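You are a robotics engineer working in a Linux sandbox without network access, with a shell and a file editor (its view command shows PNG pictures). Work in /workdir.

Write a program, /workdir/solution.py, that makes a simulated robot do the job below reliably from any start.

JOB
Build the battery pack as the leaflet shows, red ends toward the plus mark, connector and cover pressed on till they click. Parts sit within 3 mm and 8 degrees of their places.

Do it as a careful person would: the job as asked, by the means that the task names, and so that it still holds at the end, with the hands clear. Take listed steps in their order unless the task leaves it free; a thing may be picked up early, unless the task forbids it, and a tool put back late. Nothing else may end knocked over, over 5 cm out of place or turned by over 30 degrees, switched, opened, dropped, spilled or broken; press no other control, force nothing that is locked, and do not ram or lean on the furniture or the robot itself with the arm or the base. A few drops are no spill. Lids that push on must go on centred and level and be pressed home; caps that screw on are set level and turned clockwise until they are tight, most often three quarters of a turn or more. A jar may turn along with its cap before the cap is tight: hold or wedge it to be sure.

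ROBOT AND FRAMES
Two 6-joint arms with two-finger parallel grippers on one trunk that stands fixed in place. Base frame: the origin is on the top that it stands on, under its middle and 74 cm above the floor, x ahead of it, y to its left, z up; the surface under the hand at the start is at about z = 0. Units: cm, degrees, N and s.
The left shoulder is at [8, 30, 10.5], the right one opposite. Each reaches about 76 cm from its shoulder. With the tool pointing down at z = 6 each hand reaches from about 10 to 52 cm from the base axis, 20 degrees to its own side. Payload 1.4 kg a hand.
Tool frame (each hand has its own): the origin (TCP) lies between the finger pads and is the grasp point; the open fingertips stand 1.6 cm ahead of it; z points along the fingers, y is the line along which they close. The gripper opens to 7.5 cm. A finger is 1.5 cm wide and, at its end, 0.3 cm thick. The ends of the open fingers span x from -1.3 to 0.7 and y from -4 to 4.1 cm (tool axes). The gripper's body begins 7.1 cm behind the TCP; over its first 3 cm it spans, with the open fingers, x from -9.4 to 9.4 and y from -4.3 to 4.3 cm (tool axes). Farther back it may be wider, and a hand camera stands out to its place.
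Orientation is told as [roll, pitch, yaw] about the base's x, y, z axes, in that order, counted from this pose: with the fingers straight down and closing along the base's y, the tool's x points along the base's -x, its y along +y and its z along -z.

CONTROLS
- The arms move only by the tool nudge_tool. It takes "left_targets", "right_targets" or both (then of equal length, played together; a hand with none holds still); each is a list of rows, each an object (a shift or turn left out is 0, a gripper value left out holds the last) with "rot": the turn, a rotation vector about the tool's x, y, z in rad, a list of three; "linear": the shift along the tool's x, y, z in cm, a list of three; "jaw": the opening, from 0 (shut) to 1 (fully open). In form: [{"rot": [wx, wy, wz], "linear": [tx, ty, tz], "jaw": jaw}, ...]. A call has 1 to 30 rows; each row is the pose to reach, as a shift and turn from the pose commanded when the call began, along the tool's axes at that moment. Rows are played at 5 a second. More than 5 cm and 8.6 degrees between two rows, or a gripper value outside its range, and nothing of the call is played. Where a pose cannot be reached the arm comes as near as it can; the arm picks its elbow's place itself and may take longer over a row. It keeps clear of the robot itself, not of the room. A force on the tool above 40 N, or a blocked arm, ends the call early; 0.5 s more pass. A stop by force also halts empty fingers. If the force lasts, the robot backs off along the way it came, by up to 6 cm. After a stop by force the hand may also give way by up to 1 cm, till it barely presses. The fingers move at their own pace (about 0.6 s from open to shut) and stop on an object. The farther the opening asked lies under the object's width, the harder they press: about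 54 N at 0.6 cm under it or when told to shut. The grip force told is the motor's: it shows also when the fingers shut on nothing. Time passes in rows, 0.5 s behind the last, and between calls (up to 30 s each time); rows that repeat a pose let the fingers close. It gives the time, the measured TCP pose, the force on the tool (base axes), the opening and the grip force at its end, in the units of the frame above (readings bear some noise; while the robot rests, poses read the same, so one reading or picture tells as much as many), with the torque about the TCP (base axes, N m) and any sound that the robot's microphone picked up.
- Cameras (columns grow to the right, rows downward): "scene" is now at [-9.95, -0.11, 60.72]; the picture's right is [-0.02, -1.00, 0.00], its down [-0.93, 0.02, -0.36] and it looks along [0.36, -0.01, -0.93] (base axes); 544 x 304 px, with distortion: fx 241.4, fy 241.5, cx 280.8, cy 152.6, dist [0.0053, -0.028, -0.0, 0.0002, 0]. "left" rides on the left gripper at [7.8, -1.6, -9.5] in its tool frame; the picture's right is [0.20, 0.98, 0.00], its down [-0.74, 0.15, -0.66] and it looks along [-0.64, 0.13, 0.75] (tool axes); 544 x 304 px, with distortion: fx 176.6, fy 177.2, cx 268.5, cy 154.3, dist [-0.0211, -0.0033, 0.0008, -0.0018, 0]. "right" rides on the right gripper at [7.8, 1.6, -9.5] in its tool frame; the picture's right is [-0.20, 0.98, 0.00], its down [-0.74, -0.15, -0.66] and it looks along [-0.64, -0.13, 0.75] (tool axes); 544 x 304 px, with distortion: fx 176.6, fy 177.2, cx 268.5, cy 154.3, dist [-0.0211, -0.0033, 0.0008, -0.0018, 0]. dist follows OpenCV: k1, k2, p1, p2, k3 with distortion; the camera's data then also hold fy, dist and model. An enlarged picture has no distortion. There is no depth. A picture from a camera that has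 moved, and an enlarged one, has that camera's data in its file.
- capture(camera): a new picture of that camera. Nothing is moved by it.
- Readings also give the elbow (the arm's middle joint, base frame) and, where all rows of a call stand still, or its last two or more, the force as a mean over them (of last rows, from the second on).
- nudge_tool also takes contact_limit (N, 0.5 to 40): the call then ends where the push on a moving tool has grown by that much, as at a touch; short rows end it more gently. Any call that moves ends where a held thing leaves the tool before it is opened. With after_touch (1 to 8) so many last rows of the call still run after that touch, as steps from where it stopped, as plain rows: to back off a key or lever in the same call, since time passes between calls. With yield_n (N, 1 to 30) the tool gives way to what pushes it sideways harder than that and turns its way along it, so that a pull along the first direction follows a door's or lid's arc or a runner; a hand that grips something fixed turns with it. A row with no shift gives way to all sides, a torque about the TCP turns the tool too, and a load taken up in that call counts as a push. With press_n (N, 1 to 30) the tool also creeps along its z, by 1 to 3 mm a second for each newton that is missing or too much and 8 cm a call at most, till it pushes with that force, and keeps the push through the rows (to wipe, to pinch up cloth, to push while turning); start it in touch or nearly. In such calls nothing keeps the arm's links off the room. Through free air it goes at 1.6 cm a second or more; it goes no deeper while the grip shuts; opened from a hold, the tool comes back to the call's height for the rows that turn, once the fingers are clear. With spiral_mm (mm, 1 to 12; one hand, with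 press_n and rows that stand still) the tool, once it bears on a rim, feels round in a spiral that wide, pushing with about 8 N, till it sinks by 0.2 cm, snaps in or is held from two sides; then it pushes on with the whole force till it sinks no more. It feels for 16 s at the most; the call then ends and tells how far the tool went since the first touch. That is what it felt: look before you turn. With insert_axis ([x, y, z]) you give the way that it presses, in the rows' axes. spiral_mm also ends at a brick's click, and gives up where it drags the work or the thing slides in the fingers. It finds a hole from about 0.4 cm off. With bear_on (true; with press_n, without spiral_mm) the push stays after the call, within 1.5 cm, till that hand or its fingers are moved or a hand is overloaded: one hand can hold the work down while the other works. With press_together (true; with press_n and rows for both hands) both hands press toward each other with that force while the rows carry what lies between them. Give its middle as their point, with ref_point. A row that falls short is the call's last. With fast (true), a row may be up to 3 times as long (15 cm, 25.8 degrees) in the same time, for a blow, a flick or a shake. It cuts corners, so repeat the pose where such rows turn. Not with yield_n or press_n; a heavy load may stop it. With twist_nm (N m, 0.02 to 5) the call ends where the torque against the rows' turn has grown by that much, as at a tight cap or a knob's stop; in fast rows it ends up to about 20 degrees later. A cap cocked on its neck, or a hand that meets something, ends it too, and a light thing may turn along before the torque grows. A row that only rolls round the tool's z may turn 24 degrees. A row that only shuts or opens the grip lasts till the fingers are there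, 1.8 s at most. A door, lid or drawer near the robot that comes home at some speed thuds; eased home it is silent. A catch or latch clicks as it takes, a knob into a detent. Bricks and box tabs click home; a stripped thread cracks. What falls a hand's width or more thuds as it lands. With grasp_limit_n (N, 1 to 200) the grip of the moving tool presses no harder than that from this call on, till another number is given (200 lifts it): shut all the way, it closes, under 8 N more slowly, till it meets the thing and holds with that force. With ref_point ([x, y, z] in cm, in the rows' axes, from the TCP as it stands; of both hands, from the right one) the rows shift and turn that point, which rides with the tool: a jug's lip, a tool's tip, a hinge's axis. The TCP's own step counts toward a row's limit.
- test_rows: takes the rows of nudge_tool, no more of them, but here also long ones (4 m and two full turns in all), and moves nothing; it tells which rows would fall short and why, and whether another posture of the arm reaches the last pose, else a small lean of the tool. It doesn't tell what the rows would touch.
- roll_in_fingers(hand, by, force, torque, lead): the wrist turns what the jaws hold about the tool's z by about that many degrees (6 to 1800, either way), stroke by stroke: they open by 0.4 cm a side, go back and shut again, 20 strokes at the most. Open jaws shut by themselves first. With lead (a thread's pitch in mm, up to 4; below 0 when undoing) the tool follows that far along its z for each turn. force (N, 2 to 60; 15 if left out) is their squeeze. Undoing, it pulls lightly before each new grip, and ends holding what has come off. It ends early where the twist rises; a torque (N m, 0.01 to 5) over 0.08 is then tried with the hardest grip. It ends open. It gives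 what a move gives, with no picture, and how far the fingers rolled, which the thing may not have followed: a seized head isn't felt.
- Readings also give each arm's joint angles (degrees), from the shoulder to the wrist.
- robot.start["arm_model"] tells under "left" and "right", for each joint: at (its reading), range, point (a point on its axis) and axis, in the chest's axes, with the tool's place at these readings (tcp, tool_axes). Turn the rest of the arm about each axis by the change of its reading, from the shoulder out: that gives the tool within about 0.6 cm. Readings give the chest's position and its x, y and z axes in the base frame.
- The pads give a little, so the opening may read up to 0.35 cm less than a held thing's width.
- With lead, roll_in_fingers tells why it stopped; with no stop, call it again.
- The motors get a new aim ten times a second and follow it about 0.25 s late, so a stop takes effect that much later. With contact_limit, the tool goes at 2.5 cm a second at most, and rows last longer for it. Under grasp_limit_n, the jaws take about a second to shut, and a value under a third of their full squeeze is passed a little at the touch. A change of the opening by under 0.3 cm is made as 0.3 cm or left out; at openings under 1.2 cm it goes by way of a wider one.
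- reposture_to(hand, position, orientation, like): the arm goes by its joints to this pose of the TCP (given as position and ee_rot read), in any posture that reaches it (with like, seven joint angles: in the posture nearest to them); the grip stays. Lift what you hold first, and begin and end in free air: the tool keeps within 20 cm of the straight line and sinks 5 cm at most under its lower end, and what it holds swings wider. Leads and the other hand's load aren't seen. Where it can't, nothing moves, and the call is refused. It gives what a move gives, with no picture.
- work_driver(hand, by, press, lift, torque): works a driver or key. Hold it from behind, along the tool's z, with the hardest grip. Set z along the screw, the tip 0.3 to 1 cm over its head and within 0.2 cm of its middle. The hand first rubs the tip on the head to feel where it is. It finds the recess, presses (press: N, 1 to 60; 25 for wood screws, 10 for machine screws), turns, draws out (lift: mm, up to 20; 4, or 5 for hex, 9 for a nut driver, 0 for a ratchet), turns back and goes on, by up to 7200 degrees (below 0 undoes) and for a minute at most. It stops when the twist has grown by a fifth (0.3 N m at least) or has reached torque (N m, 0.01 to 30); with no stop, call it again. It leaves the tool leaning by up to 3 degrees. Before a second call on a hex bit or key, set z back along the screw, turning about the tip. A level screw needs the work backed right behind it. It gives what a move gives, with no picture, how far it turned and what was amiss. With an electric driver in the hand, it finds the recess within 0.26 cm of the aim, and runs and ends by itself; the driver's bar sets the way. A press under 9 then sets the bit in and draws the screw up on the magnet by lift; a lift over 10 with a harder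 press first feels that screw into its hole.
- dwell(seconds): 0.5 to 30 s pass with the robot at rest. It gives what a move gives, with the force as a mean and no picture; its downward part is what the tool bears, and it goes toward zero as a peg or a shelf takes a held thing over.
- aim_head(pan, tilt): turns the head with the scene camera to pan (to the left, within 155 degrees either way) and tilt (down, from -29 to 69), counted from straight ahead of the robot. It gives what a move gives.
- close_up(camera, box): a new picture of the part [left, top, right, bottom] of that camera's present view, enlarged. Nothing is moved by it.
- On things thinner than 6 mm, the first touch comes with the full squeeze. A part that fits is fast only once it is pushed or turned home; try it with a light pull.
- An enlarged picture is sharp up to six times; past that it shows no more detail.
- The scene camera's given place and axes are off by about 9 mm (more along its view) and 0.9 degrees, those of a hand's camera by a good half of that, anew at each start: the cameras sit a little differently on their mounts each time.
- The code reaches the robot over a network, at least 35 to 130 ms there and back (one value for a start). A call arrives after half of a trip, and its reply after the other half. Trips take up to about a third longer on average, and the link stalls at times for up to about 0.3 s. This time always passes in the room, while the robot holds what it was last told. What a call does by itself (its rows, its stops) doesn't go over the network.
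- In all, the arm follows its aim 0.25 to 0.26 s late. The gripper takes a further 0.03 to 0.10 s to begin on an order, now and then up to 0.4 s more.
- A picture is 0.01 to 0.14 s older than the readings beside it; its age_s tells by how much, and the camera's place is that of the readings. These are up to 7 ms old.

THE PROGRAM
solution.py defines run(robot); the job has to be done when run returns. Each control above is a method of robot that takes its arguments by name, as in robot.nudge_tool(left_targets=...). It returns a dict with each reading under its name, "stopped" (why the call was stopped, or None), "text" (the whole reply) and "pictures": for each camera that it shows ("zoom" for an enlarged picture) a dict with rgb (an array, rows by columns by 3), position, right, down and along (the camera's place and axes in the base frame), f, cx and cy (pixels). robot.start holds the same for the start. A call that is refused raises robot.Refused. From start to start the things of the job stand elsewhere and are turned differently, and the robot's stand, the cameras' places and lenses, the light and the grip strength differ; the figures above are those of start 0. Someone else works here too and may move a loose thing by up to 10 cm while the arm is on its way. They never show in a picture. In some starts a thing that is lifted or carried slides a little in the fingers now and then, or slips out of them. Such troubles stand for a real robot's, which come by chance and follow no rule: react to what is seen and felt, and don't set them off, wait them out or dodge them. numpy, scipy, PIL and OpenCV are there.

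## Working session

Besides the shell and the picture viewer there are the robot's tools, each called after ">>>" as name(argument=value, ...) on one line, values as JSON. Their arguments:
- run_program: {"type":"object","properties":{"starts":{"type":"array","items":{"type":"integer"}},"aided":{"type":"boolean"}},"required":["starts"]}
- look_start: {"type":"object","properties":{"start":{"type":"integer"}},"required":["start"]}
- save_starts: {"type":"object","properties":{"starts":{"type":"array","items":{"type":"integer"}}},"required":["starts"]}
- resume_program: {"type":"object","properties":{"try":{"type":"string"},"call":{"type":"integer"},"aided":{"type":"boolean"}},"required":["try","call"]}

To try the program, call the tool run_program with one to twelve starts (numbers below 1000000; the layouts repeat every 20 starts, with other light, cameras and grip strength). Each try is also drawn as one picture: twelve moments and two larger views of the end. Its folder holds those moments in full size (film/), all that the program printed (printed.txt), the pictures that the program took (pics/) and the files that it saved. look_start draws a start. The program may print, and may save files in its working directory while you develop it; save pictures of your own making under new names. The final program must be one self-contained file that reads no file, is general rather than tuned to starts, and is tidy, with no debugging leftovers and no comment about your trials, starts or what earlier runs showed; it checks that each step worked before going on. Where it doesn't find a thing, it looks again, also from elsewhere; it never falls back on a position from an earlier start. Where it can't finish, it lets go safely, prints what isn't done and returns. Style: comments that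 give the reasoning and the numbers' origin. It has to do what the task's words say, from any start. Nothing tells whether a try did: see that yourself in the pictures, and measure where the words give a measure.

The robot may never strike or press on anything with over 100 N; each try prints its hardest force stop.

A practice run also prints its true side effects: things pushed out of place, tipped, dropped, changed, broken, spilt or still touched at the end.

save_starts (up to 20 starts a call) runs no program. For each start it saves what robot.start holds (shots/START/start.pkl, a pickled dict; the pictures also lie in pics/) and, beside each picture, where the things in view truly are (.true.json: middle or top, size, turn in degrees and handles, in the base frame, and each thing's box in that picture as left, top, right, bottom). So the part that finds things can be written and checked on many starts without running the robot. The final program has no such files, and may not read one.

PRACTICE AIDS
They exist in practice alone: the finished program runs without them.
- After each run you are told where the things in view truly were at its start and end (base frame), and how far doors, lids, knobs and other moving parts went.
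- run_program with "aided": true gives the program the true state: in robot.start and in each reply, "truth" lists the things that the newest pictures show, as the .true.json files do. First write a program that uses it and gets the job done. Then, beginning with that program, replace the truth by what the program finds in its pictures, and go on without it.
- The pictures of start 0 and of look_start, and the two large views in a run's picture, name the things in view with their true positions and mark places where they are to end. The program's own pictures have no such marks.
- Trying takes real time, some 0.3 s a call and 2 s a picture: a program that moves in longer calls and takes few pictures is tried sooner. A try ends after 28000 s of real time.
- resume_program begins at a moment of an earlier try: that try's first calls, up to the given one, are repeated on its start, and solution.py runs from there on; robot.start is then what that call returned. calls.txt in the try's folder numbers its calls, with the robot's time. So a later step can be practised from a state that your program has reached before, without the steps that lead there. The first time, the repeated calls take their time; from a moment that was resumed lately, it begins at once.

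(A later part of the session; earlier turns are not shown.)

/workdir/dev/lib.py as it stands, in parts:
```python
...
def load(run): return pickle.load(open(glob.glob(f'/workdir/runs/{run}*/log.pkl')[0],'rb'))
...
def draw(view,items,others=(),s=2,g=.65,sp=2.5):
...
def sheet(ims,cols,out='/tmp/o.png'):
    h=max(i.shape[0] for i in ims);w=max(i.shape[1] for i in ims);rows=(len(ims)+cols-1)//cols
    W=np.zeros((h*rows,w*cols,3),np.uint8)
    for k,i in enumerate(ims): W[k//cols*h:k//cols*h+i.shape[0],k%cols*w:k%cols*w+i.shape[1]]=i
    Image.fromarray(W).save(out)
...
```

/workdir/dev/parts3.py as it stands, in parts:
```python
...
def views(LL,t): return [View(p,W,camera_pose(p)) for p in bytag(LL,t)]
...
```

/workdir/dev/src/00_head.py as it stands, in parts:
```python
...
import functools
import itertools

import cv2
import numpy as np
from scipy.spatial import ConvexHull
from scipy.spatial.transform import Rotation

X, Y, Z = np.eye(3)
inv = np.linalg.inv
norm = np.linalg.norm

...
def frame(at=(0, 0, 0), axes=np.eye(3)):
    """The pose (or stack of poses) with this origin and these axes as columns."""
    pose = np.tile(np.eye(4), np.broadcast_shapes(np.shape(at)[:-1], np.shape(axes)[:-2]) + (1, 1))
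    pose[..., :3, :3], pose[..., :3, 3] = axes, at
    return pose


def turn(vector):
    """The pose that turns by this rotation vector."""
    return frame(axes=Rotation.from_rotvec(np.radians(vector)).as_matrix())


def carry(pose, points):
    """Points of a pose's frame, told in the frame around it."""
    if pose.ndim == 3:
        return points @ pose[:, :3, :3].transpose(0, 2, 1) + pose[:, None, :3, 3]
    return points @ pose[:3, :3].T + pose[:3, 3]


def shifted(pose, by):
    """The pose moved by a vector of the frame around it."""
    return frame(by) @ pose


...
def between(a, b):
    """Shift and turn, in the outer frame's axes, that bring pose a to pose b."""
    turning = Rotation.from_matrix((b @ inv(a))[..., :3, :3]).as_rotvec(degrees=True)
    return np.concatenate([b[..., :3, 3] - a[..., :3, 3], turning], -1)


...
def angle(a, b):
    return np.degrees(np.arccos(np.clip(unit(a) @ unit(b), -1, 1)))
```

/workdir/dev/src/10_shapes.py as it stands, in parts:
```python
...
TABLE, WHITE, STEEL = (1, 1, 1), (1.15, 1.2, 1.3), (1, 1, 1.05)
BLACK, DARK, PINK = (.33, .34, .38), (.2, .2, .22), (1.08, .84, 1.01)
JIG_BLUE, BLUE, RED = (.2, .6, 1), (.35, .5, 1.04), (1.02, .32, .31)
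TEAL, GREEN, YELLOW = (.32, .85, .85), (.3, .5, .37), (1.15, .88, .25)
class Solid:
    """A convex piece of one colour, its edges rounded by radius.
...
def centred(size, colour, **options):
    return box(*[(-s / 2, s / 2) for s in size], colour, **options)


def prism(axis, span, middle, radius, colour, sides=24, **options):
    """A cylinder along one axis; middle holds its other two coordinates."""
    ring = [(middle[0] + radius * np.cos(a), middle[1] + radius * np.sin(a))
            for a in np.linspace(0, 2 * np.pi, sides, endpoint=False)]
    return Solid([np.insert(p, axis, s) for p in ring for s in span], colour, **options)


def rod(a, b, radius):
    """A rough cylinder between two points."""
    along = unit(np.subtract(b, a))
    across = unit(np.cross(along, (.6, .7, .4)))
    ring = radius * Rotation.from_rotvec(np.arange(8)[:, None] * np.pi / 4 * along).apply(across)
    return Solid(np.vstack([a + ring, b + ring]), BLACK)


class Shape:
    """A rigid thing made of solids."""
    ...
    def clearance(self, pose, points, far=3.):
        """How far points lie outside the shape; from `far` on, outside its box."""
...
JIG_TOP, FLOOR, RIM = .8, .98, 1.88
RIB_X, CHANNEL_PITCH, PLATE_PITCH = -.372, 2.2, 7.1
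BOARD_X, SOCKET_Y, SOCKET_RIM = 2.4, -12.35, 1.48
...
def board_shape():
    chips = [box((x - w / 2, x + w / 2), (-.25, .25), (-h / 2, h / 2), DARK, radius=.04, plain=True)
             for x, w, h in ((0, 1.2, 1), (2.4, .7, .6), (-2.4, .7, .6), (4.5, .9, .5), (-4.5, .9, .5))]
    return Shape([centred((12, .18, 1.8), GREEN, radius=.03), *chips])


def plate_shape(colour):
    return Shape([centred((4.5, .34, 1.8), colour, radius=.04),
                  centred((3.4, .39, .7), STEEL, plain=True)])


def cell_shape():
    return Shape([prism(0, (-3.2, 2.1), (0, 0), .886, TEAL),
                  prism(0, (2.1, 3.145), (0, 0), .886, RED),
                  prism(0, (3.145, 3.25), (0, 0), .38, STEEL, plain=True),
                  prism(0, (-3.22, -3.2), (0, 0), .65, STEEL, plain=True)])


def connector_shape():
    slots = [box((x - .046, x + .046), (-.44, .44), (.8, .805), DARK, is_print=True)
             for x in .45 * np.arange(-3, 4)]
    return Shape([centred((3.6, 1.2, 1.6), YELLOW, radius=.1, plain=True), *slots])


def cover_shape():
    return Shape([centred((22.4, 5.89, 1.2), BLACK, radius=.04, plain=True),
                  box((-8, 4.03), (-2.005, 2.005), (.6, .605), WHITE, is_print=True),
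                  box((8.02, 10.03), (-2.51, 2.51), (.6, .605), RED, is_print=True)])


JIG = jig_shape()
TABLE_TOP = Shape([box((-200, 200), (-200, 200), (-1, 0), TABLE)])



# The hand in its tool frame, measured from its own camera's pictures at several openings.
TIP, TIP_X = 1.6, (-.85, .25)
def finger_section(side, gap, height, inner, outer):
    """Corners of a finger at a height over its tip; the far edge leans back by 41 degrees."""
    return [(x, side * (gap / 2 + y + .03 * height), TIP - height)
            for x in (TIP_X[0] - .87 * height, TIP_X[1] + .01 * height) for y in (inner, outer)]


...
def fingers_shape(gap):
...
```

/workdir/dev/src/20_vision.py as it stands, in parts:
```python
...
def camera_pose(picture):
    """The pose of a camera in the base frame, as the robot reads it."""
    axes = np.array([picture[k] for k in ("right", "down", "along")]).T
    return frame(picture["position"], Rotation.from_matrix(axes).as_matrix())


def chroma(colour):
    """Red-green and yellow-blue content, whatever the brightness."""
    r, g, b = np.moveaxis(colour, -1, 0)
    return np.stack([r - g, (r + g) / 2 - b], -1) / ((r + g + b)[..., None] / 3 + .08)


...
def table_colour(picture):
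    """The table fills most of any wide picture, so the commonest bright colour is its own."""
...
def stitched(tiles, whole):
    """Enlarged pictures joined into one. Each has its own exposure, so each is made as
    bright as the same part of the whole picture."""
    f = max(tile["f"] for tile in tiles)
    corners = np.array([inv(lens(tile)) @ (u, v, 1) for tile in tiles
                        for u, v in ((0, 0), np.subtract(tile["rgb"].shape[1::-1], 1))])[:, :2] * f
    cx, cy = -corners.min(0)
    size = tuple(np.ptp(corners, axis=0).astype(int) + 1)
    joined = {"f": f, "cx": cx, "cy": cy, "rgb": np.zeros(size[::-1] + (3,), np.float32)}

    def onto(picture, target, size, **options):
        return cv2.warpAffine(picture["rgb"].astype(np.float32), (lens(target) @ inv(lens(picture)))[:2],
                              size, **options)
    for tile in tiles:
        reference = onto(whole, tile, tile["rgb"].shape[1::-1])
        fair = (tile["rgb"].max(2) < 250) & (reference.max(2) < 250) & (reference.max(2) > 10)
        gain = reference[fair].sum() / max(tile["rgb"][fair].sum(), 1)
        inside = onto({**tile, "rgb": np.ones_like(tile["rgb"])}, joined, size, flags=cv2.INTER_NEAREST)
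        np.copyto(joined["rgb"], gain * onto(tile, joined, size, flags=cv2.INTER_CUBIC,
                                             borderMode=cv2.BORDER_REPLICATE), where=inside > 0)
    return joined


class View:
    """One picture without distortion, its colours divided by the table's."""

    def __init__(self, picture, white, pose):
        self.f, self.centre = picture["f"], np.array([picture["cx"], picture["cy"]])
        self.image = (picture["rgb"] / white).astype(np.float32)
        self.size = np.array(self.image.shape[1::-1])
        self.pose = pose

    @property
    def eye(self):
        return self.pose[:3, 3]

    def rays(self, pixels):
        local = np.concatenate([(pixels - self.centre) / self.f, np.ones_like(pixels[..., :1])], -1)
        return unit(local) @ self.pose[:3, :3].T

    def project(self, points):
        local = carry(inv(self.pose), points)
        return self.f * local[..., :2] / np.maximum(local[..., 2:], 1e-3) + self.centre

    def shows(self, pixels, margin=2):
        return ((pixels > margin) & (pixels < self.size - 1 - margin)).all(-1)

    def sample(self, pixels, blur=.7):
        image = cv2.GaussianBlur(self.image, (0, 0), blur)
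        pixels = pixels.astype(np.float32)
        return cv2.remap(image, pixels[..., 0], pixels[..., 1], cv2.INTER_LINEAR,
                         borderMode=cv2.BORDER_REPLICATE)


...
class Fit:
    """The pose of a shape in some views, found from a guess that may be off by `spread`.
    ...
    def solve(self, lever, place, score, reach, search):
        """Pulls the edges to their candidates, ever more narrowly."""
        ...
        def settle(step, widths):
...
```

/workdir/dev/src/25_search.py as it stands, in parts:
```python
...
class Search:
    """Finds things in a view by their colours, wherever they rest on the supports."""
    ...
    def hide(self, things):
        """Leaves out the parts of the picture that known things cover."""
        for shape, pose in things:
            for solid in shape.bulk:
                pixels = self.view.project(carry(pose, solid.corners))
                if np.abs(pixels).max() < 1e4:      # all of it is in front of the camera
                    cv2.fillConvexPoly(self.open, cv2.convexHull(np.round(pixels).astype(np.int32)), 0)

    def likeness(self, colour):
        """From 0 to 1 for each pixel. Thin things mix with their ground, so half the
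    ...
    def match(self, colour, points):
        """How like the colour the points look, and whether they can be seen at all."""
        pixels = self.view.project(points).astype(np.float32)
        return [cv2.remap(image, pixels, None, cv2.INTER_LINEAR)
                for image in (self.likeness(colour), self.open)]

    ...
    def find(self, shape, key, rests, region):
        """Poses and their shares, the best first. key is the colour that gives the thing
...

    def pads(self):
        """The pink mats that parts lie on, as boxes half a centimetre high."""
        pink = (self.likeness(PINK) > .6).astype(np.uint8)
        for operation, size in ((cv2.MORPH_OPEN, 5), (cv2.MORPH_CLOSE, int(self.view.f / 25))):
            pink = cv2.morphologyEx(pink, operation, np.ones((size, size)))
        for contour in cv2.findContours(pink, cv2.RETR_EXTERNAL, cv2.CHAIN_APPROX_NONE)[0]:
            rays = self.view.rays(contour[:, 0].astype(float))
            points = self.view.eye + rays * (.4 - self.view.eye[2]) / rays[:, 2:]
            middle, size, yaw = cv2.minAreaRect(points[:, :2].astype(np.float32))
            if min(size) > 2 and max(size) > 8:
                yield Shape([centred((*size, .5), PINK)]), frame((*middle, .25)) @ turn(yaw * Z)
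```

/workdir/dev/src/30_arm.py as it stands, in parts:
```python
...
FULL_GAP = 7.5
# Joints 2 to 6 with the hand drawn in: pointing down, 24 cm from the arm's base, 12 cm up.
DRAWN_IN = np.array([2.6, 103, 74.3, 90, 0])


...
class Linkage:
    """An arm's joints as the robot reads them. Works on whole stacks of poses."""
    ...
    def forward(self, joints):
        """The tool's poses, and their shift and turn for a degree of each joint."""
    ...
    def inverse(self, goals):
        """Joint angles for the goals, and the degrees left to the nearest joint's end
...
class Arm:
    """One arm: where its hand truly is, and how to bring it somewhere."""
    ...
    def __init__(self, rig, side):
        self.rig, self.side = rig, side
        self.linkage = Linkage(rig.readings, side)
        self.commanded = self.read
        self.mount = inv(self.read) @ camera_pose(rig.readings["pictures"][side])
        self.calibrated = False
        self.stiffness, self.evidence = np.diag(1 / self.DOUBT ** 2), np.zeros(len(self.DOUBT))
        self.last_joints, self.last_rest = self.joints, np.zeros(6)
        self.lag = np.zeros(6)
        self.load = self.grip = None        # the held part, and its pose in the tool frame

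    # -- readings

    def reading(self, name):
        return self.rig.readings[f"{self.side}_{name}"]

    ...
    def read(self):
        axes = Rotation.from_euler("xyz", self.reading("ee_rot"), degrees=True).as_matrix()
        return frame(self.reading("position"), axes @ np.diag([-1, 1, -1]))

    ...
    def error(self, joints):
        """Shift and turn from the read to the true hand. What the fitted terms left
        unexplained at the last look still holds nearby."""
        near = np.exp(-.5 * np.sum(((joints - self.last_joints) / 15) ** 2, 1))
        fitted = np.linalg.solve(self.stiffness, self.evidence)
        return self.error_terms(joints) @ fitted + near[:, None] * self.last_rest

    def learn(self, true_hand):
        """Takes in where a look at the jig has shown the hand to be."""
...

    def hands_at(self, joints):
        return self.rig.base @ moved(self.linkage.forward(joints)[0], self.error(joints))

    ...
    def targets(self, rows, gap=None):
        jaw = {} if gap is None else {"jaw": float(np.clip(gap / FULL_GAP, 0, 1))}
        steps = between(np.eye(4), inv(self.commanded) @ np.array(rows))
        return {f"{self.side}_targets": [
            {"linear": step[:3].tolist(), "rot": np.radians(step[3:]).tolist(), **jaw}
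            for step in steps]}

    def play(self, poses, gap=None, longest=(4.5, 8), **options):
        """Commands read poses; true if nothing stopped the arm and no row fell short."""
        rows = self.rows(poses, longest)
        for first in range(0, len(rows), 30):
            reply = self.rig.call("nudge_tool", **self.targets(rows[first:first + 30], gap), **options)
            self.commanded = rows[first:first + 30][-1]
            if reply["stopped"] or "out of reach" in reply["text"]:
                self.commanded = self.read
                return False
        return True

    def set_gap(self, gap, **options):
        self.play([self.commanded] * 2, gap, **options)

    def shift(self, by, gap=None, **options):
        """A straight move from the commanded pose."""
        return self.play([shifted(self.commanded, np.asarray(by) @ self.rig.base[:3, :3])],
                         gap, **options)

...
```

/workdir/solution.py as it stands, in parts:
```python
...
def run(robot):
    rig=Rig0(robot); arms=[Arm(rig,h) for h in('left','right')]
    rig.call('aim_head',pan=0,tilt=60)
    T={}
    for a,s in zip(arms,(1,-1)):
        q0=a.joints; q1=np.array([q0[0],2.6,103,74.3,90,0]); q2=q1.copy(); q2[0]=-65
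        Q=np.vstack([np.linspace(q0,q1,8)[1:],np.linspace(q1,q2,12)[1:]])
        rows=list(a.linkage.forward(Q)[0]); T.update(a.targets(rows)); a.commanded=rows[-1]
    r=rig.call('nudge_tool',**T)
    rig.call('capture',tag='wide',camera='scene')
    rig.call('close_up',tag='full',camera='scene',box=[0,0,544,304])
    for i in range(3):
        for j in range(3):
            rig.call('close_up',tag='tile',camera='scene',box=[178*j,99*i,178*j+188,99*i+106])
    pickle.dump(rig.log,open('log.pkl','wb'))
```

View /tmp/o.png

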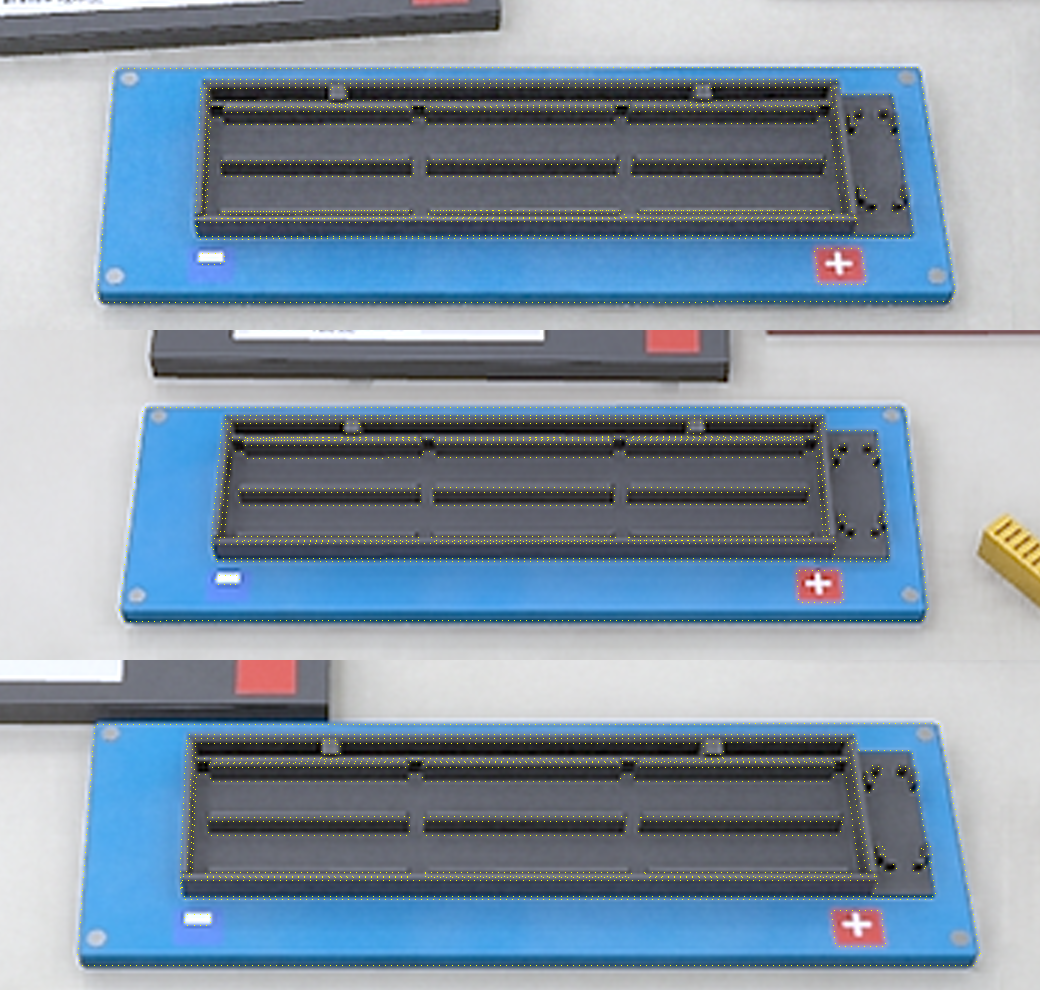

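```bash
cd /workdir; python3 - <<'E'
p='dev/src/20_vision.py';s=open(p).read()
s=s.replace('''    joined = {"f": f, "cx": cx, "cy": cy, "rgb": np.zeros(size[::-1] + (3,), np.float32)}
''','''    joined = {"f": f, "cx": cx, "cy": cy}
''')
s=s.replace('''                              size, **options)
    for tile in tiles:''','''                              size, **options)
    joined["rgb"] = onto(whole, joined, size)
    for tile in tiles:''')
open(p,'w').write(s)

p='dev/src/25_search.py';s=open(p).read()
a=s.index("    def pads(self")
s=s[:a]+'''    def patches(self, colour, height):
        """Outlines of the large areas of a colour, as they would lie at a height."""
        mask = (self.likeness(colour) * self.open > .6).astype(np.uint8)
        for operation, size in ((cv2.MORPH_OPEN, 5), (cv2.MORPH_CLOSE, int(self.view.f / 25))):
            mask = cv2.morphologyEx(mask, operation, np.ones((size, size)))
        for contour in cv2.findContours(mask, cv2.RETR_EXTERNAL, cv2.CHAIN_APPROX_NONE)[0]:
            rays = self.view.rays(contour[:, 0].astype(float))
            yield (self.view.eye + rays * (height - self.view.eye[2]) / rays[:, 2:])[:, :2]

    def pads(self):
        """The pink mats that parts lie on, as boxes half a centimetre high."""
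        for points in self.patches(PINK, .4):
            middle, size, yaw = cv2.minAreaRect(points.astype(np.float32))
            if min(size) > 2 and max(size) > 8:
                yield Shape([centred((*size, .5), PINK)]), frame((*middle, .25)) @ turn(yaw * Z)

    def leaflets(self):
        """Keep-out wedges for the white boards that stand behind the work. They are 26 cm
        high and lean back by 30 degrees or more; their white begins 0.7 cm off the foot."""
        for points in self.patches(WHITE, 0):
            foot = np.percentile(points[:, 0], 2) - .7
            if foot > JIG.high[0] and np.ptp(points[:, 0]) > 20:
                sides = points[points[:, 0] < foot + 6, 1]
                yield Shape([Solid([(x, y, z) for y in (sides.min() - 3, sides.max() + 3)
                                    for x, z in ((foot, 0), (foot + 12, 26), (foot + 30, 26), (foot + 30, 0))],
                                   WHITE)]), HERE
'''
open(p,'w').write(s)
p='dev/src/00_head.py';s=open(p).read()
s=s.replace("X, Y, Z = np.eye(3)\n","X, Y, Z = np.eye(3)\nHERE = np.eye(4)\n").replace("import itertools\n","import itertools\nimport re\n").replace("from scipy.spatial import","from scipy.optimize import linear_sum_assignment\nfrom scipy.spatial import")
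open(p,'w').write(s)

p='dev/src/10_shapes.py';s=open(p).read()
s=s[:s.index("PALM = ")]+'''def hand_points(gap):
    """Points on the fingers' outside, and on the gripper's body, camera and wrist."""
    fingers = [np.linspace(*finger_section(side, gap, height, 0, thick)[1::2], 5)
               for side in (-1, 1) for height, thick in ((0, .31), (.6, .41), (1.2, .52), (2, .65),
                                                         (2.76, .78), (4.5, 1.4), (6.6, 2.15))]
    ring = turn(np.arange(0, 360, 30)[:, None] * Z)[:, :3, 0]
    body = [ring * radius + (-4.4, 0, z) for radius, z in ((5, -7.1), (5.5, -12), (7, -17), (5, -24))]
    body.append(list(itertools.product((-9.4, .6, 6.5, 9.4), (-3.5, 0, 3.5), (-7.6, -11))))
    return np.vstack(fingers), np.vstack(body)


# The head's mast and the arms' feet, in the base frame.
ROBOT = Shape([prism(2, (0, 1.5), (0, 0), 5.7, BLACK, 12), rod((0, 0, 0), (-4, 0, 30), 3.6),
               *[rod((6, y, 0), (6, y, 14), 5.5) for y in (-30, 30)],
               *[box((2.3, 9.7), (y - 10.2, y + 10.2), (0, .8), BLACK) for y in (-30, 30)]])
'''
s=s.replace('''TABLE_TOP = Shape([box((-200, 200), (-200, 200), (-1, 0), TABLE)])


''','''TABLE_TOP = Shape([box((-200, 200), (-200, 200), (-1, 0), TABLE)]), HERE

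''')
open(p,'w').write(s)

p='dev/src/30_arm.py';s=open(p).read()
s=s.replace('''# Joints 2 to 6 with the hand drawn in: pointing down, 24 cm from the arm's base, 12 cm up.
DRAWN_IN = np.array([2.6, 103, 74.3, 90, 0])
''','''# Joints 2 to 5 with the hand pointing down, 12 cm up and 24 or 15 cm from the arm's base.
DRAWN_IN = np.array([[2.6, 103, 74.3, 90], [-17, 122, 75, 90]])
PARKED = np.r_[-65, DRAWN_IN[0], 0]         # swung outward, clear of the head's view
''')
a=s.index("    def play(self");b=s.index("    def set_gap")
s=s[:a]+'''    def play(self, poses, gap=None, longest=(4.5, 8), **options):
        """Commands read poses; true if nothing stopped the arm short of the last one."""
        rows = self.rows(poses, longest)
        while rows:
            batch, rows = rows[:30], rows[30:]
            self.reply = self.rig.call("nudge_tool", **self.targets(batch, gap), **options)
            short = re.search(r"as far as the arm can:([^(]*)", self.reply["text"])
            if self.reply["stopped"] or short and str(len(batch)) in re.findall(r"\\d+", short[1]):
                self.commanded = self.read
                return False
            self.commanded = batch[-1]
        return True

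'''+s[b:]
s=s.replace('''        self.load = self.grip = None        # the held part, and its pose in the tool frame
''','''        self.load = self.grip = None        # the held part, and its pose in the tool frame
        self.reply = None
''')
s=s.replace('''    def hands_at(self''','''    @property
    def fingers(self):
        return fingers_shape(round(max(self.gap, 0), 2)), self.hand

    @property
    def limbs(self):
        """The arm's rough bulk, for what it hides from the head's camera."""
        wrist = carry(self.read, np.array([[-4.4, 0, -24], [-2, 0, -2]]))
        ends = [self.linkage.points[1], np.array(self.reading("elbow")), *wrist]
        return Shape([rod(a, b, 7) for a, b in zip(ends, ends[1:])]), self.rig.base

    def look(self, points=None, zoom=1.):
        return self.rig.look(self.side, self.hand @ self.mount, points, zoom)

    def hands_at(self''')
s+='''

class Rig:
    """The robot: its calls, its newest readings and its cameras."""

    def __init__(self, robot):
        self.robot, self.readings = robot, dict(robot.start)
        self.cameras = robot.start["pictures"]
        self.tints = {name: table_colour(picture) for name, picture in self.cameras.items()}
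        self.base = HERE
        self.arms = [Arm(self, side) for side in ("left", "right")]

    def call(self, name, **arguments):
        reply = getattr(self.robot, name)(**arguments)
        self.readings.update(reply)
        return reply

    def look(self, camera, pose=None, points=None, zoom=1.):
        """A view from the camera at this pose, enlarged round the points (or all over)."""
        def close_up(corner, extent):
            box = [*map(float, corner), *map(float, corner + extent)]
            return self.call("close_up", camera=camera, box=box)["pictures"]["zoom"]
        wide = self.cameras[camera]
        size = np.array(wide["rgb"].shape[1::-1], float)
        picture = whole = close_up(np.zeros(2), size)
        pose = self.base @ camera_pose(whole) if pose is None else pose
        if zoom > 1:
            low, high, extent = np.zeros(2), size, size / zoom
            if points is not None:
                local = carry(inv(pose), points)
                flat = np.clip(local[:, :2] / np.maximum(local[:, 2:], .1), -1.8, 1.8)
                flat *= 1 + wide["dist"][0] * np.sum(flat ** 2, 1, keepdims=True)
                pixels = np.clip(wide["f"] * flat + (wide["cx"], wide["cy"]), 0, size)
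                low, high = pixels.min(0), pixels.max(0)
            # As few tiles as cover it, overlapping by a twentieth.
            count = np.ceil(np.maximum((high - low) / extent - .05, .01) / .95).astype(int)
            places = [(a + b) / 2 + (np.arange(n) - (n - 1) / 2) * .95 * e - e / 2
                      for a, b, n, e in zip(low, high, count, extent)]
            picture = stitched([close_up(np.clip(corner, 0, size - extent), extent)
                                for corner in itertools.product(*places)], whole)
        pixels = whole["rgb"][::3, ::3].reshape(-1, 3) / self.tints[camera]
        bare = pixels[(norm(chroma(pixels), axis=1) < .06) & (pixels[:, 1] > .6), 1]
        level = np.percentile(bare, 65) if len(bare) > 200 else 1.
        return View(picture, self.tints[camera] * level, pose)
'''
open(p,'w').write(s)
E
cat > dev/src/40_job.py <<'E'


# ------------------------------------------------------------------------------- parts

SAFE = 4.3          # what travels stays this high; the open pack reaches to 2.8
ON_EDGE, LYING = HERE, turn(90 * X)
HALF_TURN = turn(180 * Z)


class Trouble(Exception):
    """A step didn't come out as it should."""


class Kind:
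    """A sort of part: how to know it, hold it and set it in.

    depth: how far the fingertips reach down its sides. slides: places for them along it,
    toward the camera, the best first. entry: the height that its foot has to clear.
    """

    def __init__(self, name, shape, key, depth, slides, entry, keyed=False):
        self.name, self.shape, self.key, self.entry = name, shape, key, entry
        self.rests = [ON_EDGE] if keyed else [ON_EDGE, LYING]
        self.turns = [HERE] if keyed else [HERE, HALF_TURN]
        self.width = shape.size[1]
        self.opening = min(self.width + 1.3, FULL_GAP - .3)
        grasps, costs = [], []
        for end, (rank, slide), lean in itertools.product(
                (HERE, HALF_TURN), enumerate(slides), (0, 8, -8, 16, -16, 25, -25, 34, -34)):
            # Leaning about the closing line gains reach; the tip's lower corner keeps its depth.
            height = shape.high[2] - depth + np.ptp(TIP_X) / 2 * abs(np.sin(np.radians(lean)))
            grasps.append(end @ frame((slide, 0, height), np.diag([1, -1, -1]))
                          @ turn(lean * Y) @ frame((-np.mean(TIP_X), 0, -TIP)))
            costs.append(.5 * rank + (lean / 14) ** 2)
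        self.grasps, self.costs = np.array(grasps), np.array(costs)

    def raised(self, poses, height=SAFE):
        """The poses with the part's foot at a height."""
        foot = carry(poses, self.shape.box)[..., 2].min(-1)
        return shifted(poses, np.maximum(height - foot, 0)[..., None] * Z)


class Part:
    def __init__(self, kind, pose):
        self.kind, self.pose = kind, pose


BOARD = Kind("board", board_shape(), GREEN, .72, (0, 2.4, -2.4, 4.5, -4.5), RIM)
PLATES = {name: Kind(f"{name} plate", plate_shape(colour), colour, .72, (0, .6, -.6), RIM)
          for name, colour in (("blue", BLUE), ("white", WHITE), ("red", RED))}
CELL = Kind("cell", cell_shape(), TEAL, 1.22, (0, .8, -.8), FLOOR + 1.8, keyed=True)
CONNECTOR = Kind("connector", connector_shape(), YELLOW, .7, (0, .5, -.5), SOCKET_RIM)
COVER = Kind("cover", cover_shape(), RED, .85, (4.5, 3, 6, 0, -3), FLOOR + 1.8, keyed=True)

# The leaflet's steps, each with its parts and their seats. The plus mark is at -y.
TO_PLUS = turn(-90 * Z)
STEPS = [
    [Part(BOARD, frame((BOARD_X, 0, FLOOR + .9)) @ TO_PLUS)],
    [Part(PLATES[name], frame((-.365, PLATE_PITCH * place, FLOOR + .9)))
     for name, place in (("blue", 1.5), ("white", .5), ("white", -.5), ("red", -1.5))],
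    [Part(CELL, frame((RIB_X + CHANNEL_PITCH * x, PLATE_PITCH * y, FLOOR + .9)) @ TO_PLUS)
     for x in (.5, -.5) for y in (1, 0, -1)],
    [Part(CONNECTOR, frame((0, SOCKET_Y, FLOOR + .8)))],
    [Part(COVER, frame((0, 0, RIM + .6)) @ TO_PLUS)],
]


def things(parts):
    return [(part.kind.shape, part.pose) for part in parts]


def around(shape, pose, margin):
    return carry(pose, shape.box + margin * np.sign(shape.box))


# --------------------------------------------------------------------------------- job

class Job:
    def __init__(self, robot):
        self.rig = Rig(robot)
        self.open = [seat for step in STEPS for seat in step]
        self.loose, self.built = [], []
        self.pads, self.leaflets = [], []
        self.busy = None

    def others(self, *but):
        """Everything on the table that is known."""
        return [(JIG, HERE), *self.pads, *things(p for p in self.loose + self.built if p not in but)]

    @property
    def tall(self):
        return [*self.leaflets, (ROBOT, self.rig.base)]

    # -- looking

    def survey(self):
        """Finds the jig and the loose parts with the head's camera."""
        rig = self.rig
        rig.call("aim_head", pan=0, tilt=60)
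        view = rig.look("scene", zoom=2.85)
        search, told = Search(view, [TABLE_TOP]), inv(rig.base) @ view.pose
        search.hide([arm.limbs for arm in rig.arms])
        found = search.find(JIG, JIG_BLUE, [HERE], lambda p: norm(p - rig.base[:3, 3], axis=1) < 75)
        if not found or found[0][1] < .65:
            raise Trouble("the jig isn't to be seen")
        fit = Fit(JIG, found[0][0], [view], [], (.7, .7, 1, .03, .03, 1.5), reaches=(14, 6, 2.5))
        view.pose = inv(fit.pose) @ view.pose
        if not self.pads:
            # The camera's own place is the less sure one: the jig stands on the table.
            jig = told @ inv(view.pose)
            sight = jig[:3, 3] - told[:3, 3]
            rig.base = inv(shifted(jig, -sight * jig[2, 3] / sight[2]))
            self.pads, self.leaflets = list(search.pads()), list(search.leaflets())
        search.supports = [TABLE_TOP, *self.pads]
        search.hide([(JIG, HERE), *self.tall])
        self.loose = []
        # Large parts first: their red and white is then not taken for a plate's.
        for kind in (COVER, CELL, BOARD, CONNECTOR, *PLATES.values()):
            count = sum(seat.kind is kind for seat in self.open)
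            found = search.find(kind.shape, kind.key, kind.rests[:1], self.near_work) if count else []
            parts = [Part(kind, pose) for pose, share in found[:count] if share > .42]
            search.hide([(Shape([centred(kind.shape.size + .4, WHITE)]), p.pose) for p in parts])
            self.loose += parts

    def near_work(self, points):
        return (norm(points, axis=1) < 46) & (carry(inv(self.rig.base), points)[:, 0] > -8)

    def calibrate(self, arm):
        """Finds where the hand's camera sits, from the fingers in its picture."""
        for gap, spread, reaches in ((7., (.4, .4, .3, .5, .5, .5), (40, 16, 6, 3)),
                                     (1.5, (.1, .1, .05, .1, .1, .1), (8, 3))):
            arm.set_gap(gap)
            shape, hand = arm.fingers
            view = arm.look(carry(hand, np.array(list(itertools.product(
                (-3, 1.5), (-gap / 2 - 2, gap / 2 + 2), (-3, 2.5))))), 2.3)
            fit = Fit(shape, hand, [view], self.others(), spread, frame(hand[:3, 3]), reaches)
            if fit.quality < .5:
                raise Trouble("the fingers aren't to be made out")
            arm.mount = inv(fit.pose) @ view.pose

    def sight_jig(self, arm, view):
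        """Learns from a view of the jig where the hand truly is."""
        for spread, reaches in (((.3, .3, .3, 1, 1, 1), (16, 6, 3)), ((.05,) * 3 + (.3,) * 3, (2.5,))):
            hand = view.pose @ inv(arm.mount)
            held = [(arm.load.kind.shape, hand @ arm.grip)] if arm.load else []
            fit = Fit(JIG, HERE, [view], [(arm.fingers[0], hand), *held, *self.others()[1:]],
                      spread, frame(hand[:3, 3]), reaches)
            view.pose = inv(fit.pose) @ view.pose
        if fit.quality < .45:
            raise Trouble("the jig isn't to be made out")
        arm.learn(view.pose @ inv(arm.mount))

    def meet_jig(self, arm):
        """An arm's first looks at the jig, from three postures, teach it its errors."""
        stands = [frame((x, y, z)) @ turn((0, 0, yaw)) @ turn((0, lean, 0)) @ turn(180 * Y)
                  for x, y, z, lean in itertools.product((-4, 0), (-9, 0, 9), (10,), (0, -15, -30))
                  for yaw in range(-90, 91, 30)]
        stands = np.array(stands)
        _, joints, room = arm.solve(stands)
        # The jig should fill the view: its middle 25 degrees off the fingers' line or less.
        aims = stands @ arm.mount
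        cost = np.array([angle(aim[:3, 2], -aim[:3, 3]) for aim in aims]) / 10 + 100 * (room < 6)
        for _ in range(3):
            best = cost.argmin()
            self.travel(arm, stands[best])
            if not arm.calibrated:
                self.calibrate(arm)
                view = arm.look()
                found = Search(view, [TABLE_TOP]).find(JIG, JIG_BLUE, [HERE],
                                                       lambda p: norm(p, axis=1) < 20)
                if not found:
                    raise Trouble("the hand's camera doesn't see the jig")
                view.pose = inv(found[0][0]) @ view.pose
                view = arm.rig.look(arm.side, view.pose, around(JIG, HERE, 1), 2.)
                view.pose = inv(Fit(JIG, HERE, [view], [], (.4, .4, .6, 3, 3, 2),
                                    reaches=(24, 10, 4)).pose) @ view.pose
            else:
                view = arm.look(around(JIG, HERE, 1), 2.)
            self.sight_jig(arm, view)
            arm.calibrated = True
            cost += 6 * np.exp(-(norm(joints - joints[best], axis=1) / 50) ** 2)

    def sight_part(self, arm, part, rough):
        """Finds a loose part's pose anew with the hand's camera."""
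        kind, before = part.kind, part.pose
        view = arm.look(around(kind.shape, before, 1.2 if rough else .4), 2.3 if kind.shape.size[0] > 10 else 3)
        others = [arm.fingers, *self.others(part)]
        guess = before
        if rough:
            search = Search(view, [TABLE_TOP, *self.pads])
            search.hide([arm.fingers])
            found = search.find(kind.shape, kind.key, kind.rests[:1],
                                lambda p: kind.shape.clearance(before, p) < 2)
            if not found:
                raise Trouble(f"the {kind.name} isn't where it was")
            guess = max((found[0][0] @ t for t in kind.turns), key=lambda p: p[:3, 0] @ before[:3, 0])
        spread = np.array([.15, .15, .15, .01 if kind is CELL else 2, 2, 2]) * (1.5 if rough else .7)
        fit = Fit(kind.shape, guess, [view], others, spread, guess, (14, 5, 2.5) if rough else (9, 4, 2.5))
        if fit.quality < .45:
            raise Trouble(f"the {kind.name} isn't to be made out")
        part.pose = fit.pose

    def sight_load(self, arm, view):
        """Finds how the held part sits; it can slide and turn only along the pads."""
        kind, pose = arm.load.kind, arm.hand @ arm.grip
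        pivot = frame(arm.hand[:3, 3] + arm.hand[:3, 2], pose[:3, :3])
        fit = Fit(kind.shape, pose, [view], [arm.fingers, *self.others()],
                  (.2, .04, .04, .01 if kind is CELL else .5, 1.5, .5), pivot, (10, 4, 2.5))
        if fit.quality < .4:
            raise Trouble(f"the {kind.name} isn't to be made out in the fingers")
        arm.grip = inv(arm.hand) @ fit.pose

    # -- planning

    def efforts(self, arm, kind, poses, obstacles):
        """What each grasp costs at each pose; without end where it can't be had."""
        hands = (poses[:, None] @ kind.grasps).reshape(-1, 4, 4)
        above = (kind.raised(poses)[:, None] @ kind.grasps).reshape(-1, 4, 4)
        room = arm.solve(np.vstack([hands, above]))[2].reshape(2, -1).min(0)
        cost = np.where(room > (3 if arm.calibrated else 5), np.maximum(10 - room, 0) / 4, np.inf)
        able = np.isfinite(cost)
        fingers, body = (carry(hands[able], points) for points in hand_points(kind.opening))
        for points, keep, group in ((fingers, .4, obstacles + self.tall),
                                    (body, 1.5, obstacles + self.tall + [TABLE_TOP])):
            clear = np.min([shape.clearance(pose, points, 1.5).min(1) for shape, pose in group], 0)
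            cost[able] += np.where(clear > keep - 1, 12 * np.maximum(keep - clear, 0), np.inf)
        return cost.reshape(len(poses), -1)

    def plan(self, seats):
        """The part, its seat, the arm and the grasp to go on with. Parts of a kind are
        shared out among their seats so that as many as can go straight in."""
        kind = seats[0].kind
        seats = [seat for seat in seats if seat.kind is kind]
        parts = [part for part in self.loose if part.kind is kind]
        if not parts:
            raise Trouble(f"no {kind.name} is to be seen")
        goals = np.array([seat.pose @ t for seat in seats for t in kind.turns])
        cost = []           # by arm, part, seat and its turn, grasp
        for arm in self.rig.arms:
            taking = np.vstack([self.efforts(arm, kind, p.pose[None], self.others(p)) for p in parts])
            setting = self.efforts(arm, kind, goals, [])
            cost.append(taking[:, None] + setting + kind.costs + .3 * (arm is not self.busy))
        cost = np.reshape(cost, (2, len(parts), len(seats), len(kind.turns), -1))
        least = np.minimum(cost.min((0, 3, 4)), 40)
        p, s = min(zip(*linear_sum_assignment(least)), key=lambda pair: least[pair])
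        if least[p, s] == 40:
            raise Trouble(f"no grasp brings the {kind.name} to its seat")
        a, t, g = np.unravel_index(cost[:, p, s].argmin(), cost[:, p, s].shape)
        return self.rig.arms[a], parts[p], kind.grasps[g], seats[s], seats[s].pose @ kind.turns[t]

    # -- moving

    def swing(self, arm, end, gap=None):
        """Takes the arm to joint angles: straight, or drawn in to pass what stands tall."""
        start = arm.joints
        points = np.vstack(hand_points(arm.gap))
        if arm.load:
            points = np.vstack([points, carry(arm.grip, arm.load.kind.shape.box)])
        routes = []
        for share, via in ((0, 0), (.5, 0), (1, 0), (1, 1)):
            stops = np.array([start, start, end, end])
            stops[1:3, 1:5] += share * (DRAWN_IN[via] - stops[1:3, 1:5])
            joints = np.vstack([np.linspace(a, b, int(norm(b - a) / 5) + 2)[1:]
                                for a, b in zip(stops, stops[1:]) if norm(b - a) > 0] + [end])
            swept = carry(arm.hands_at(joints), points)
            lowest = swept[..., 2].min(1)
            lift = np.maximum(min(SAFE, lowest[-1]) - lowest, 0)
            clear = min(shape.clearance(pose, swept + lift[:, None, None] * Z).min()
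                        for shape, pose in self.tall)
            routes.append((min(clear, 2.5) - .1 * share, shifted(arm.linkage.forward(joints)[0], lift[:, None] * Z)))
        poses = max(routes, key=lambda route: route[0])[1]
        if not arm.play(list(poses), gap):
            raise Trouble("the arm was stopped on its way")

    def travel(self, arm, hand, gap=None):
        if self.busy not in (None, arm):
            self.park()
        self.busy = arm
        _, (end,), (room,) = arm.solve(hand[None])
        if room < 0:
            raise Trouble("a pose is out of reach")
        self.swing(arm, end, gap)

    def park(self):
        for arm in self.rig.arms:
            if norm(arm.joints - PARKED) > 10:
                self.swing(arm, PARKED)
        self.busy = None

    def rise(self, arm):
        """Lifts the hand and its load to the height for travelling."""
        points = hand_points(arm.gap)[0]
        if arm.load:
            points = carry(arm.grip, arm.load.kind.shape.box)
        arm.shift(max(SAFE + .2 - carry(arm.hand, points)[:, 2].min(), 0) * Z, longest=(1.2, 8))

    def pick(self, arm, part, grasp):
        kind = part.kind
        self.travel(arm, kind.raised(part.pose) @ grasp, kind.opening)
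        self.sight_part(arm, part, rough=True)
        over = kind.shape.high[2] - carry(grasp, TIP * Z)[2] + .5
        if not arm.settle(shifted(part.pose @ grasp, over * Z), tolerance=.1, tries=2):
            raise Trouble(f"the hand can't get over the {kind.name}")
        arm.shift(-over * Z, longest=(.5, 8), contact_limit=8)
        self.sight_part(arm, part, rough=False)
        grip = inv(arm.hand) @ part.pose
        arm.set_gap(0)
        if not -.4 < arm.gap - kind.width < .25 or arm.gap < .05:
            arm.set_gap(kind.opening)
            raise Trouble(f"the fingers didn't close on the {kind.name}")
        # The pads square the part up and centre it.
        square = Rotation.align_vectors([Y * np.sign(grip[1, 1])], [grip[:3, 1]])[0].as_matrix()
        arm.load, arm.grip = part, frame(grip[:3, 3] * (1, 0, 1), square @ grip[:3, :3])
        self.loose.remove(part)
        self.rise(arm)

    def line_up(self, arm, pose):
        """Brings the held part just over its seat, till the camera finds it within 0.5 mm."""
        kind = arm.load.kind
        goal = kind.raised(pose, kind.entry + .35)
        self.travel(arm, kind.raised(pose) @ inv(arm.grip))
        for attempt in range(6):
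            view = arm.look(np.vstack([around(JIG, HERE, 0), carry(arm.hand @ arm.grip, kind.shape.box)]), 2.3)
            self.sight_jig(arm, view)
            self.sight_load(arm, view)
            miss = carry(arm.hand @ arm.grip, kind.shape.box) - carry(goal, kind.shape.box)
            foot = miss[kind.shape.box[:, 2] < 0]
            if attempt and np.abs(foot[:, :2]).max() < .04 + .01 * attempt and np.abs(foot[:, 2]).max() < .25:
                return
            if not arm.settle(goal @ inv(arm.grip)):
                raise Trouble(f"the {kind.name} can't be brought over its seat")

    def place(self, arm, seat, pose):
        part, kind = arm.load, arm.load.kind
        self.line_up(arm, pose)
        left = (arm.hand @ arm.grip)[2, 3] - pose[2, 3]
        arm.shift(-(left + (-.35 if kind is CELL else .3)) * Z, longest=(.4, 8), contact_limit=6)
        left = (arm.hand @ arm.grip)[2, 3] - pose[2, 3]
        note("left", round(left, 2), arm.reply["stopped"])
        arm.set_gap(kind.width + (.3 if kind is CELL else .6))
        arm.load, part.pose = None, pose
        self.built.append(part)
        self.open.remove(seat)
        self.rise(arm)
        view = arm.look(around(JIG, HERE, 0), 2.3)
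        self.sight_jig(arm, view)
        fit = Fit(kind.shape, pose, [view], [arm.fingers, *self.others(part)], (.1, .1, .1, .01 if kind is CELL else 2, 2, 1), pose)
        note("seated", kind.name, between(pose, fit.pose).round(2))

    def build(self):
        self.park()
        self.survey()
        for step in STEPS:
            while seats := [seat for seat in step if seat in self.open]:
                arm, part, grasp, seat, pose = self.plan(seats)
                if not arm.calibrated:
                    self.meet_jig(arm)
                    continue
                self.pick(arm, part, grasp)
                self.place(arm, seat, pose)
        self.park()


def run(robot):
    Job(robot).build()
E
cat > dev/hooks.py <<'E'


# ======== dev hooks
import pickle, sys, time, traceback
np.set_printoptions(precision=2, suppress=True, linewidth=200)
_LOG=open('notes.txt','w'); _FITS=[]; _N=[0]; _T0=time.time(); _JOB=[]
def note(*a): print('[%d]'%_N[0],*a,file=_LOG,flush=True)
def _name(shape):
    for k in (BOARD,CELL,CONNECTOR,COVER,*PLATES.values()):
        if k.shape is shape: return k.name
    return 'jig' if shape is JIG else 'fingers'
def _tag(shape): return _name(shape) if _name(shape)!='fingers' else shape.solids
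_call=Rig.call
def _c(self,name,**k):
    r=_call(self,name,**k); _N[0]+=1
    if name not in('close_up','test_rows'):
        odd=[l for l in r['text'].split('\n') if not re.match(r'(clock|left_|right_|chest|head pan|(left|right) joints allow)',l)]
        if odd: note('   !',name,' | '.join(odd)[:300])
    return r
Rig.call=_c
_init=Fit.__init__; _VIEWS={}
def _i(self,shape,guess,views,others,spread,*a,**k):
    _init(self,shape,guess,views,others,spread,*a,**k)
    v=views[0]
    if not hasattr(v,'n'):
        v.n=_N[0]; cv2.imwrite('v%03d.png'%v.n,np.clip(v.image[...,::-1]*160,0,255).astype(np.uint8))
    _FITS.append(dict(n=v.n,f=v.f,c=v.centre,view=v.pose.copy(),shape=_tag(shape),guess=guess,pose=self.pose,spread=spread,a=a,k=k,q=self.quality,
        others=[(_tag(s),p) for s,p in others],by=sys._getframe(1).f_code.co_name))
    note('   fit%d %s %s q%.2f n%d'%(len(_FITS)-1,_FITS[-1]['by'],_name(shape),self.quality,self.count),self.step,'+-',self.error[:3])
Fit.__init__=_i
def _wrap(cls,name,after=None):
    f=getattr(cls,name)
    def g(self,*a,**k):
        if not after: note(name,*[getattr(x,'side',None) or x.kind.name for x in a if isinstance(x,(Arm,Part))],'t=%d'%(time.time()-_T0))
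        r=f(self,*a,**k)
        if after: after(self,r,*a)
        return r
    setattr(cls,name,g)
for _n in('meet_jig','pick','place','park'): _wrap(Job,_n)
_wrap(Job,'survey',lambda s,r,*a:note('survey base',s.rig.base[:3,3],len(s.pads),len(s.leaflets),[(p.kind.name,*p.pose[:2,3].round(1).tolist()) for p in s.loose]))
_wrap(Job,'plan',lambda s,r,*a:note('plan',r[0].side,r[1].kind.name,r[1].pose[:3,3],'grasp',r[2][:3,3],r[2][:3,2],'seat',r[4][:3,3]))
_wrap(Arm,'settle',lambda s,r,h,*a:note('   settle',r,between(s.hand,h),'lag',s.lag))
_wrap(Arm,'set_gap',lambda s,r,g,*a:note('   gap',round(g,2),'->',s.gap,s.reading('grasp_force')))
_run=run
def run(robot):
    try: _run(robot)
    except Exception as e:
        note(traceback.format_exc()); print(traceback.format_exc()[-600:])
    finally:
        note('end t=%d'%(time.time()-_T0)); pickle.dump([{**d,'shape':d['shape'] if isinstance(d['shape'],str) else [(s.corners,s.colour,s.radius) for s in d['shape']],'others':[(s if isinstance(s,str) else [(x.corners,x.colour,x.radius) for x in s],p) for s,p in d['others']]} for d in _FITS],open('fits.pkl','wb'))
E
cat >> dev/lib.py <<'E'
def note(*a): print(*a)
def rundir(r): return sorted(glob.glob('/workdir/runs/%s*'%r))[-1]
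def getshape(s):
    if isinstance(s,str): return JIG if s=='jig' else [k for k in (BOARD,CELL,CONNECTOR,COVER,*PLATES.values()) if k.name==s][0].shape
    return Shape([Solid(c,col,radius=r,plain=True) for c,col,r in s])
def getfit(r,i):
    d=dict(pickle.load(open(rundir(r)+'/fits.pkl','rb'))[i])
    d['v']=View(dict(rgb=cv2.imread(rundir(r)+'/v%03d.png'%d['n'])[...,::-1].astype(np.float32),f=d['f'],cx=d['c'][0],cy=d['c'][1]),160.,d['view'])
    d['shape']=getshape(d['shape']);d['others']=[(getshape(s),p) for s,p in d['others']];return d
def overlay(r,i,size=(640,400),pad=25,whole=False):
    d=getfit(r,i);v=d['v'];u=v.project(carry(d['pose'],d['shape'].box))
    lo=np.clip(u.min(0)-pad,0,v.size-40);hi=np.clip(u.max(0)+pad,lo+40,v.size)
    if whole: lo,hi=np.zeros(2),v.size
    s=float(min(np.array(size)/(hi-lo)));s=min(s,4)
    im=draw(v,[(d['shape'],d['pose'])],d['others'],s=s,sp=4/s)[int(lo[1]*s):int(hi[1]*s),int(lo[0]*s):int(hi[0]*s)].copy()
    cv2.putText(im,'%d q%.2f'%(i,d['q']),(2,12),0,.45,(255,0,0),1);return im
E
cat > dev/ov.py <<'E'
exec(open('/workdir/dev/lib.py').read())
a=sys.argv[2:];n=len(a);cols=1 if n==1 else 2 if n<=4 else 3
sheet([overlay(sys.argv[1],int(x.rstrip('w')),(1260//cols,min(700,800//((n+cols-1)//cols))),whole=x.endswith('w')) for x in a],cols)
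E
cat > mk.sh <<'E'
#!/bin/bash
cd /workdir; if [ "$1" = final ]; then cat dev/src/*.py > solution.py; else cat dev/src/*.py dev/hooks.py $1 > solution.py; fi; python3 -m py_compile solution.py
E
chmod +x mk.sh; ./mk.sh; cat > /tmp/a.py <<'E'
exec(open('/workdir/dev/lib.py').read())
log=load('010');L=Linkage(log[0][2],'right')
for q in DRAWN_IN: print(L.forward(np.r_[0,q,0][None])[0][0,:3])
for r in (24,15): print(L.inverse(frame((6+r,-30,12),np.diag([-1,1,-1]))[None]))
E
python3 /tmp/a.py
```

```text
[[ -1.      0.      0.002  30.045]
 [  0.      1.      0.    -29.998]
 [ -0.002   0.     -1.     12.038]]
[[ -1.      0.      0.     21.095]
 [  0.      1.      0.    -29.997]
 [ -0.      0.     -1.     11.181]]
(array([[ -0.004,   2.606, 103.098,  74.306,  90.001,  -0.005]]), array([13.694]))
(array([[ -0.008, -17.214, 120.29 ,  76.935,  90.001,  -0.009]]), array([11.065]))
```

```bash
cd /workdir; sed -i 's/\[-17, 122, 75, 90\]/[-17.2, 120.3, 76.9, 90]/' dev/src/30_arm.py; ./mk.sh
```

```text
(no output)
```

>>> run_program(starts=[11], aided=true)

```text
start 11: the program ran to its end; ended at 49 s after 42 calls; force stops 0; side effects: none; picture: runs/013_start11/film.png
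truly, at the start (base frame, cm): battery cell middle [20.9, 22.5, 1.5], turned 90.0 degrees; battery cell middle [20.9, 17.9, 1.5], turned 90.0 degrees; battery cell middle [20.9, 13.3, 1.5], turned 90.0 degrees; battery cell middle [20.9, 8.7, 1.5], turned 90.0 degrees; battery cell middle [20.9, 4.1, 1.5], turned 90.0 degrees; battery cell middle [20.9, -0.5, 1.5], turned 90.0 degrees; blue contact plate middle [20.9, -16.9, 1.4], turned -90.0 degrees; white contact plate middle [20.9, -6.5, 1.4], turned -90.0 degrees; white contact plate middle [20.9, -22.1, 1.4], turned -90.0 degrees; red contact plate middle [20.9, -11.7, 1.4], turned -90.0 degrees; protection board middle [36.1, -25.2, 0.9], turned -128.0 degrees; battery connector middle [27.6, -33.5, 0.8], turned -140.0 degrees; battery cover middle [42.9, 9.9, 0.6], turned -93.0 degrees; lid hinge middle [33.9, 36.0, 1.4], turned 0.0 degrees; lid hinge middle [33.9, 41.0, 1.4], turned 0.0 degrees; coin cell middle [26.4, 33.0, 1.0], turned -90.0 degrees
truly, at the end (base frame, cm): battery cell middle [20.9, 22.5, 1.5], turned 90.0 degrees; battery cell middle [20.9, 17.9, 1.5], turned 90.0 degrees; battery cell middle [20.9, 13.3, 1.5], turned 90.0 degrees; battery cell middle [20.9, 8.7, 1.5], turned 90.0 degrees; battery cell middle [20.9, 4.1, 1.5], turned 90.0 degrees; battery cell middle [20.9, -0.5, 1.5], turned 90.0 degrees; blue contact plate middle [20.9, -16.9, 1.4], turned -90.0 degrees; white contact plate middle [20.9, -6.5, 1.4], turned -90.0 degrees; white contact plate middle [20.9, -22.1, 1.4], turned -90.0 degrees; red contact plate middle [20.9, -11.7, 1.4], turned -90.0 degrees; protection board middle [36.1, -25.2, 0.9], turned -128.0 degrees; battery connector middle [27.6, -33.5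, 0.8], turned -140.0 degrees; battery cover middle [42.9, 9.9, 0.6], turned -93.0 degrees; memory stick middle [19.6, 50.0, 1.0], turned -90.0 degrees; processor middle [26.4, 51.8, 1.0], turned 0.0 degrees; radio card middle [26.4, 45.0, 1.0], turned -90.0 degrees
", line 1392, in run
    try: _run(robot)
         ~~~~^^^^^^^
  File "solution.py", line 1346, in run
    Job(robot).build()
    ~~~~~~~~~~~~~~~~^^
  File "solution.py", line 1340, in build
    self.pick(arm, part, grasp)
    ~~~~~~~~~^^^^^^^^^^^^^^^^^^
  File "solution.py", line 1381, in g
    r=f(self,*a,**k)
  File "solution.py", line 1286, in pick
    self.sight_part(arm, part, rough=False)
    ~~~~~~~~~~~~~~~^^^^^^^^^^^^^^^^^^^^^^^^
  File "solution.py", line 1181, in sight_part
    raise Trouble(f"the {kind.name} isn't to be made out")
<run_path>.Trouble: the board isn't to be made out
```

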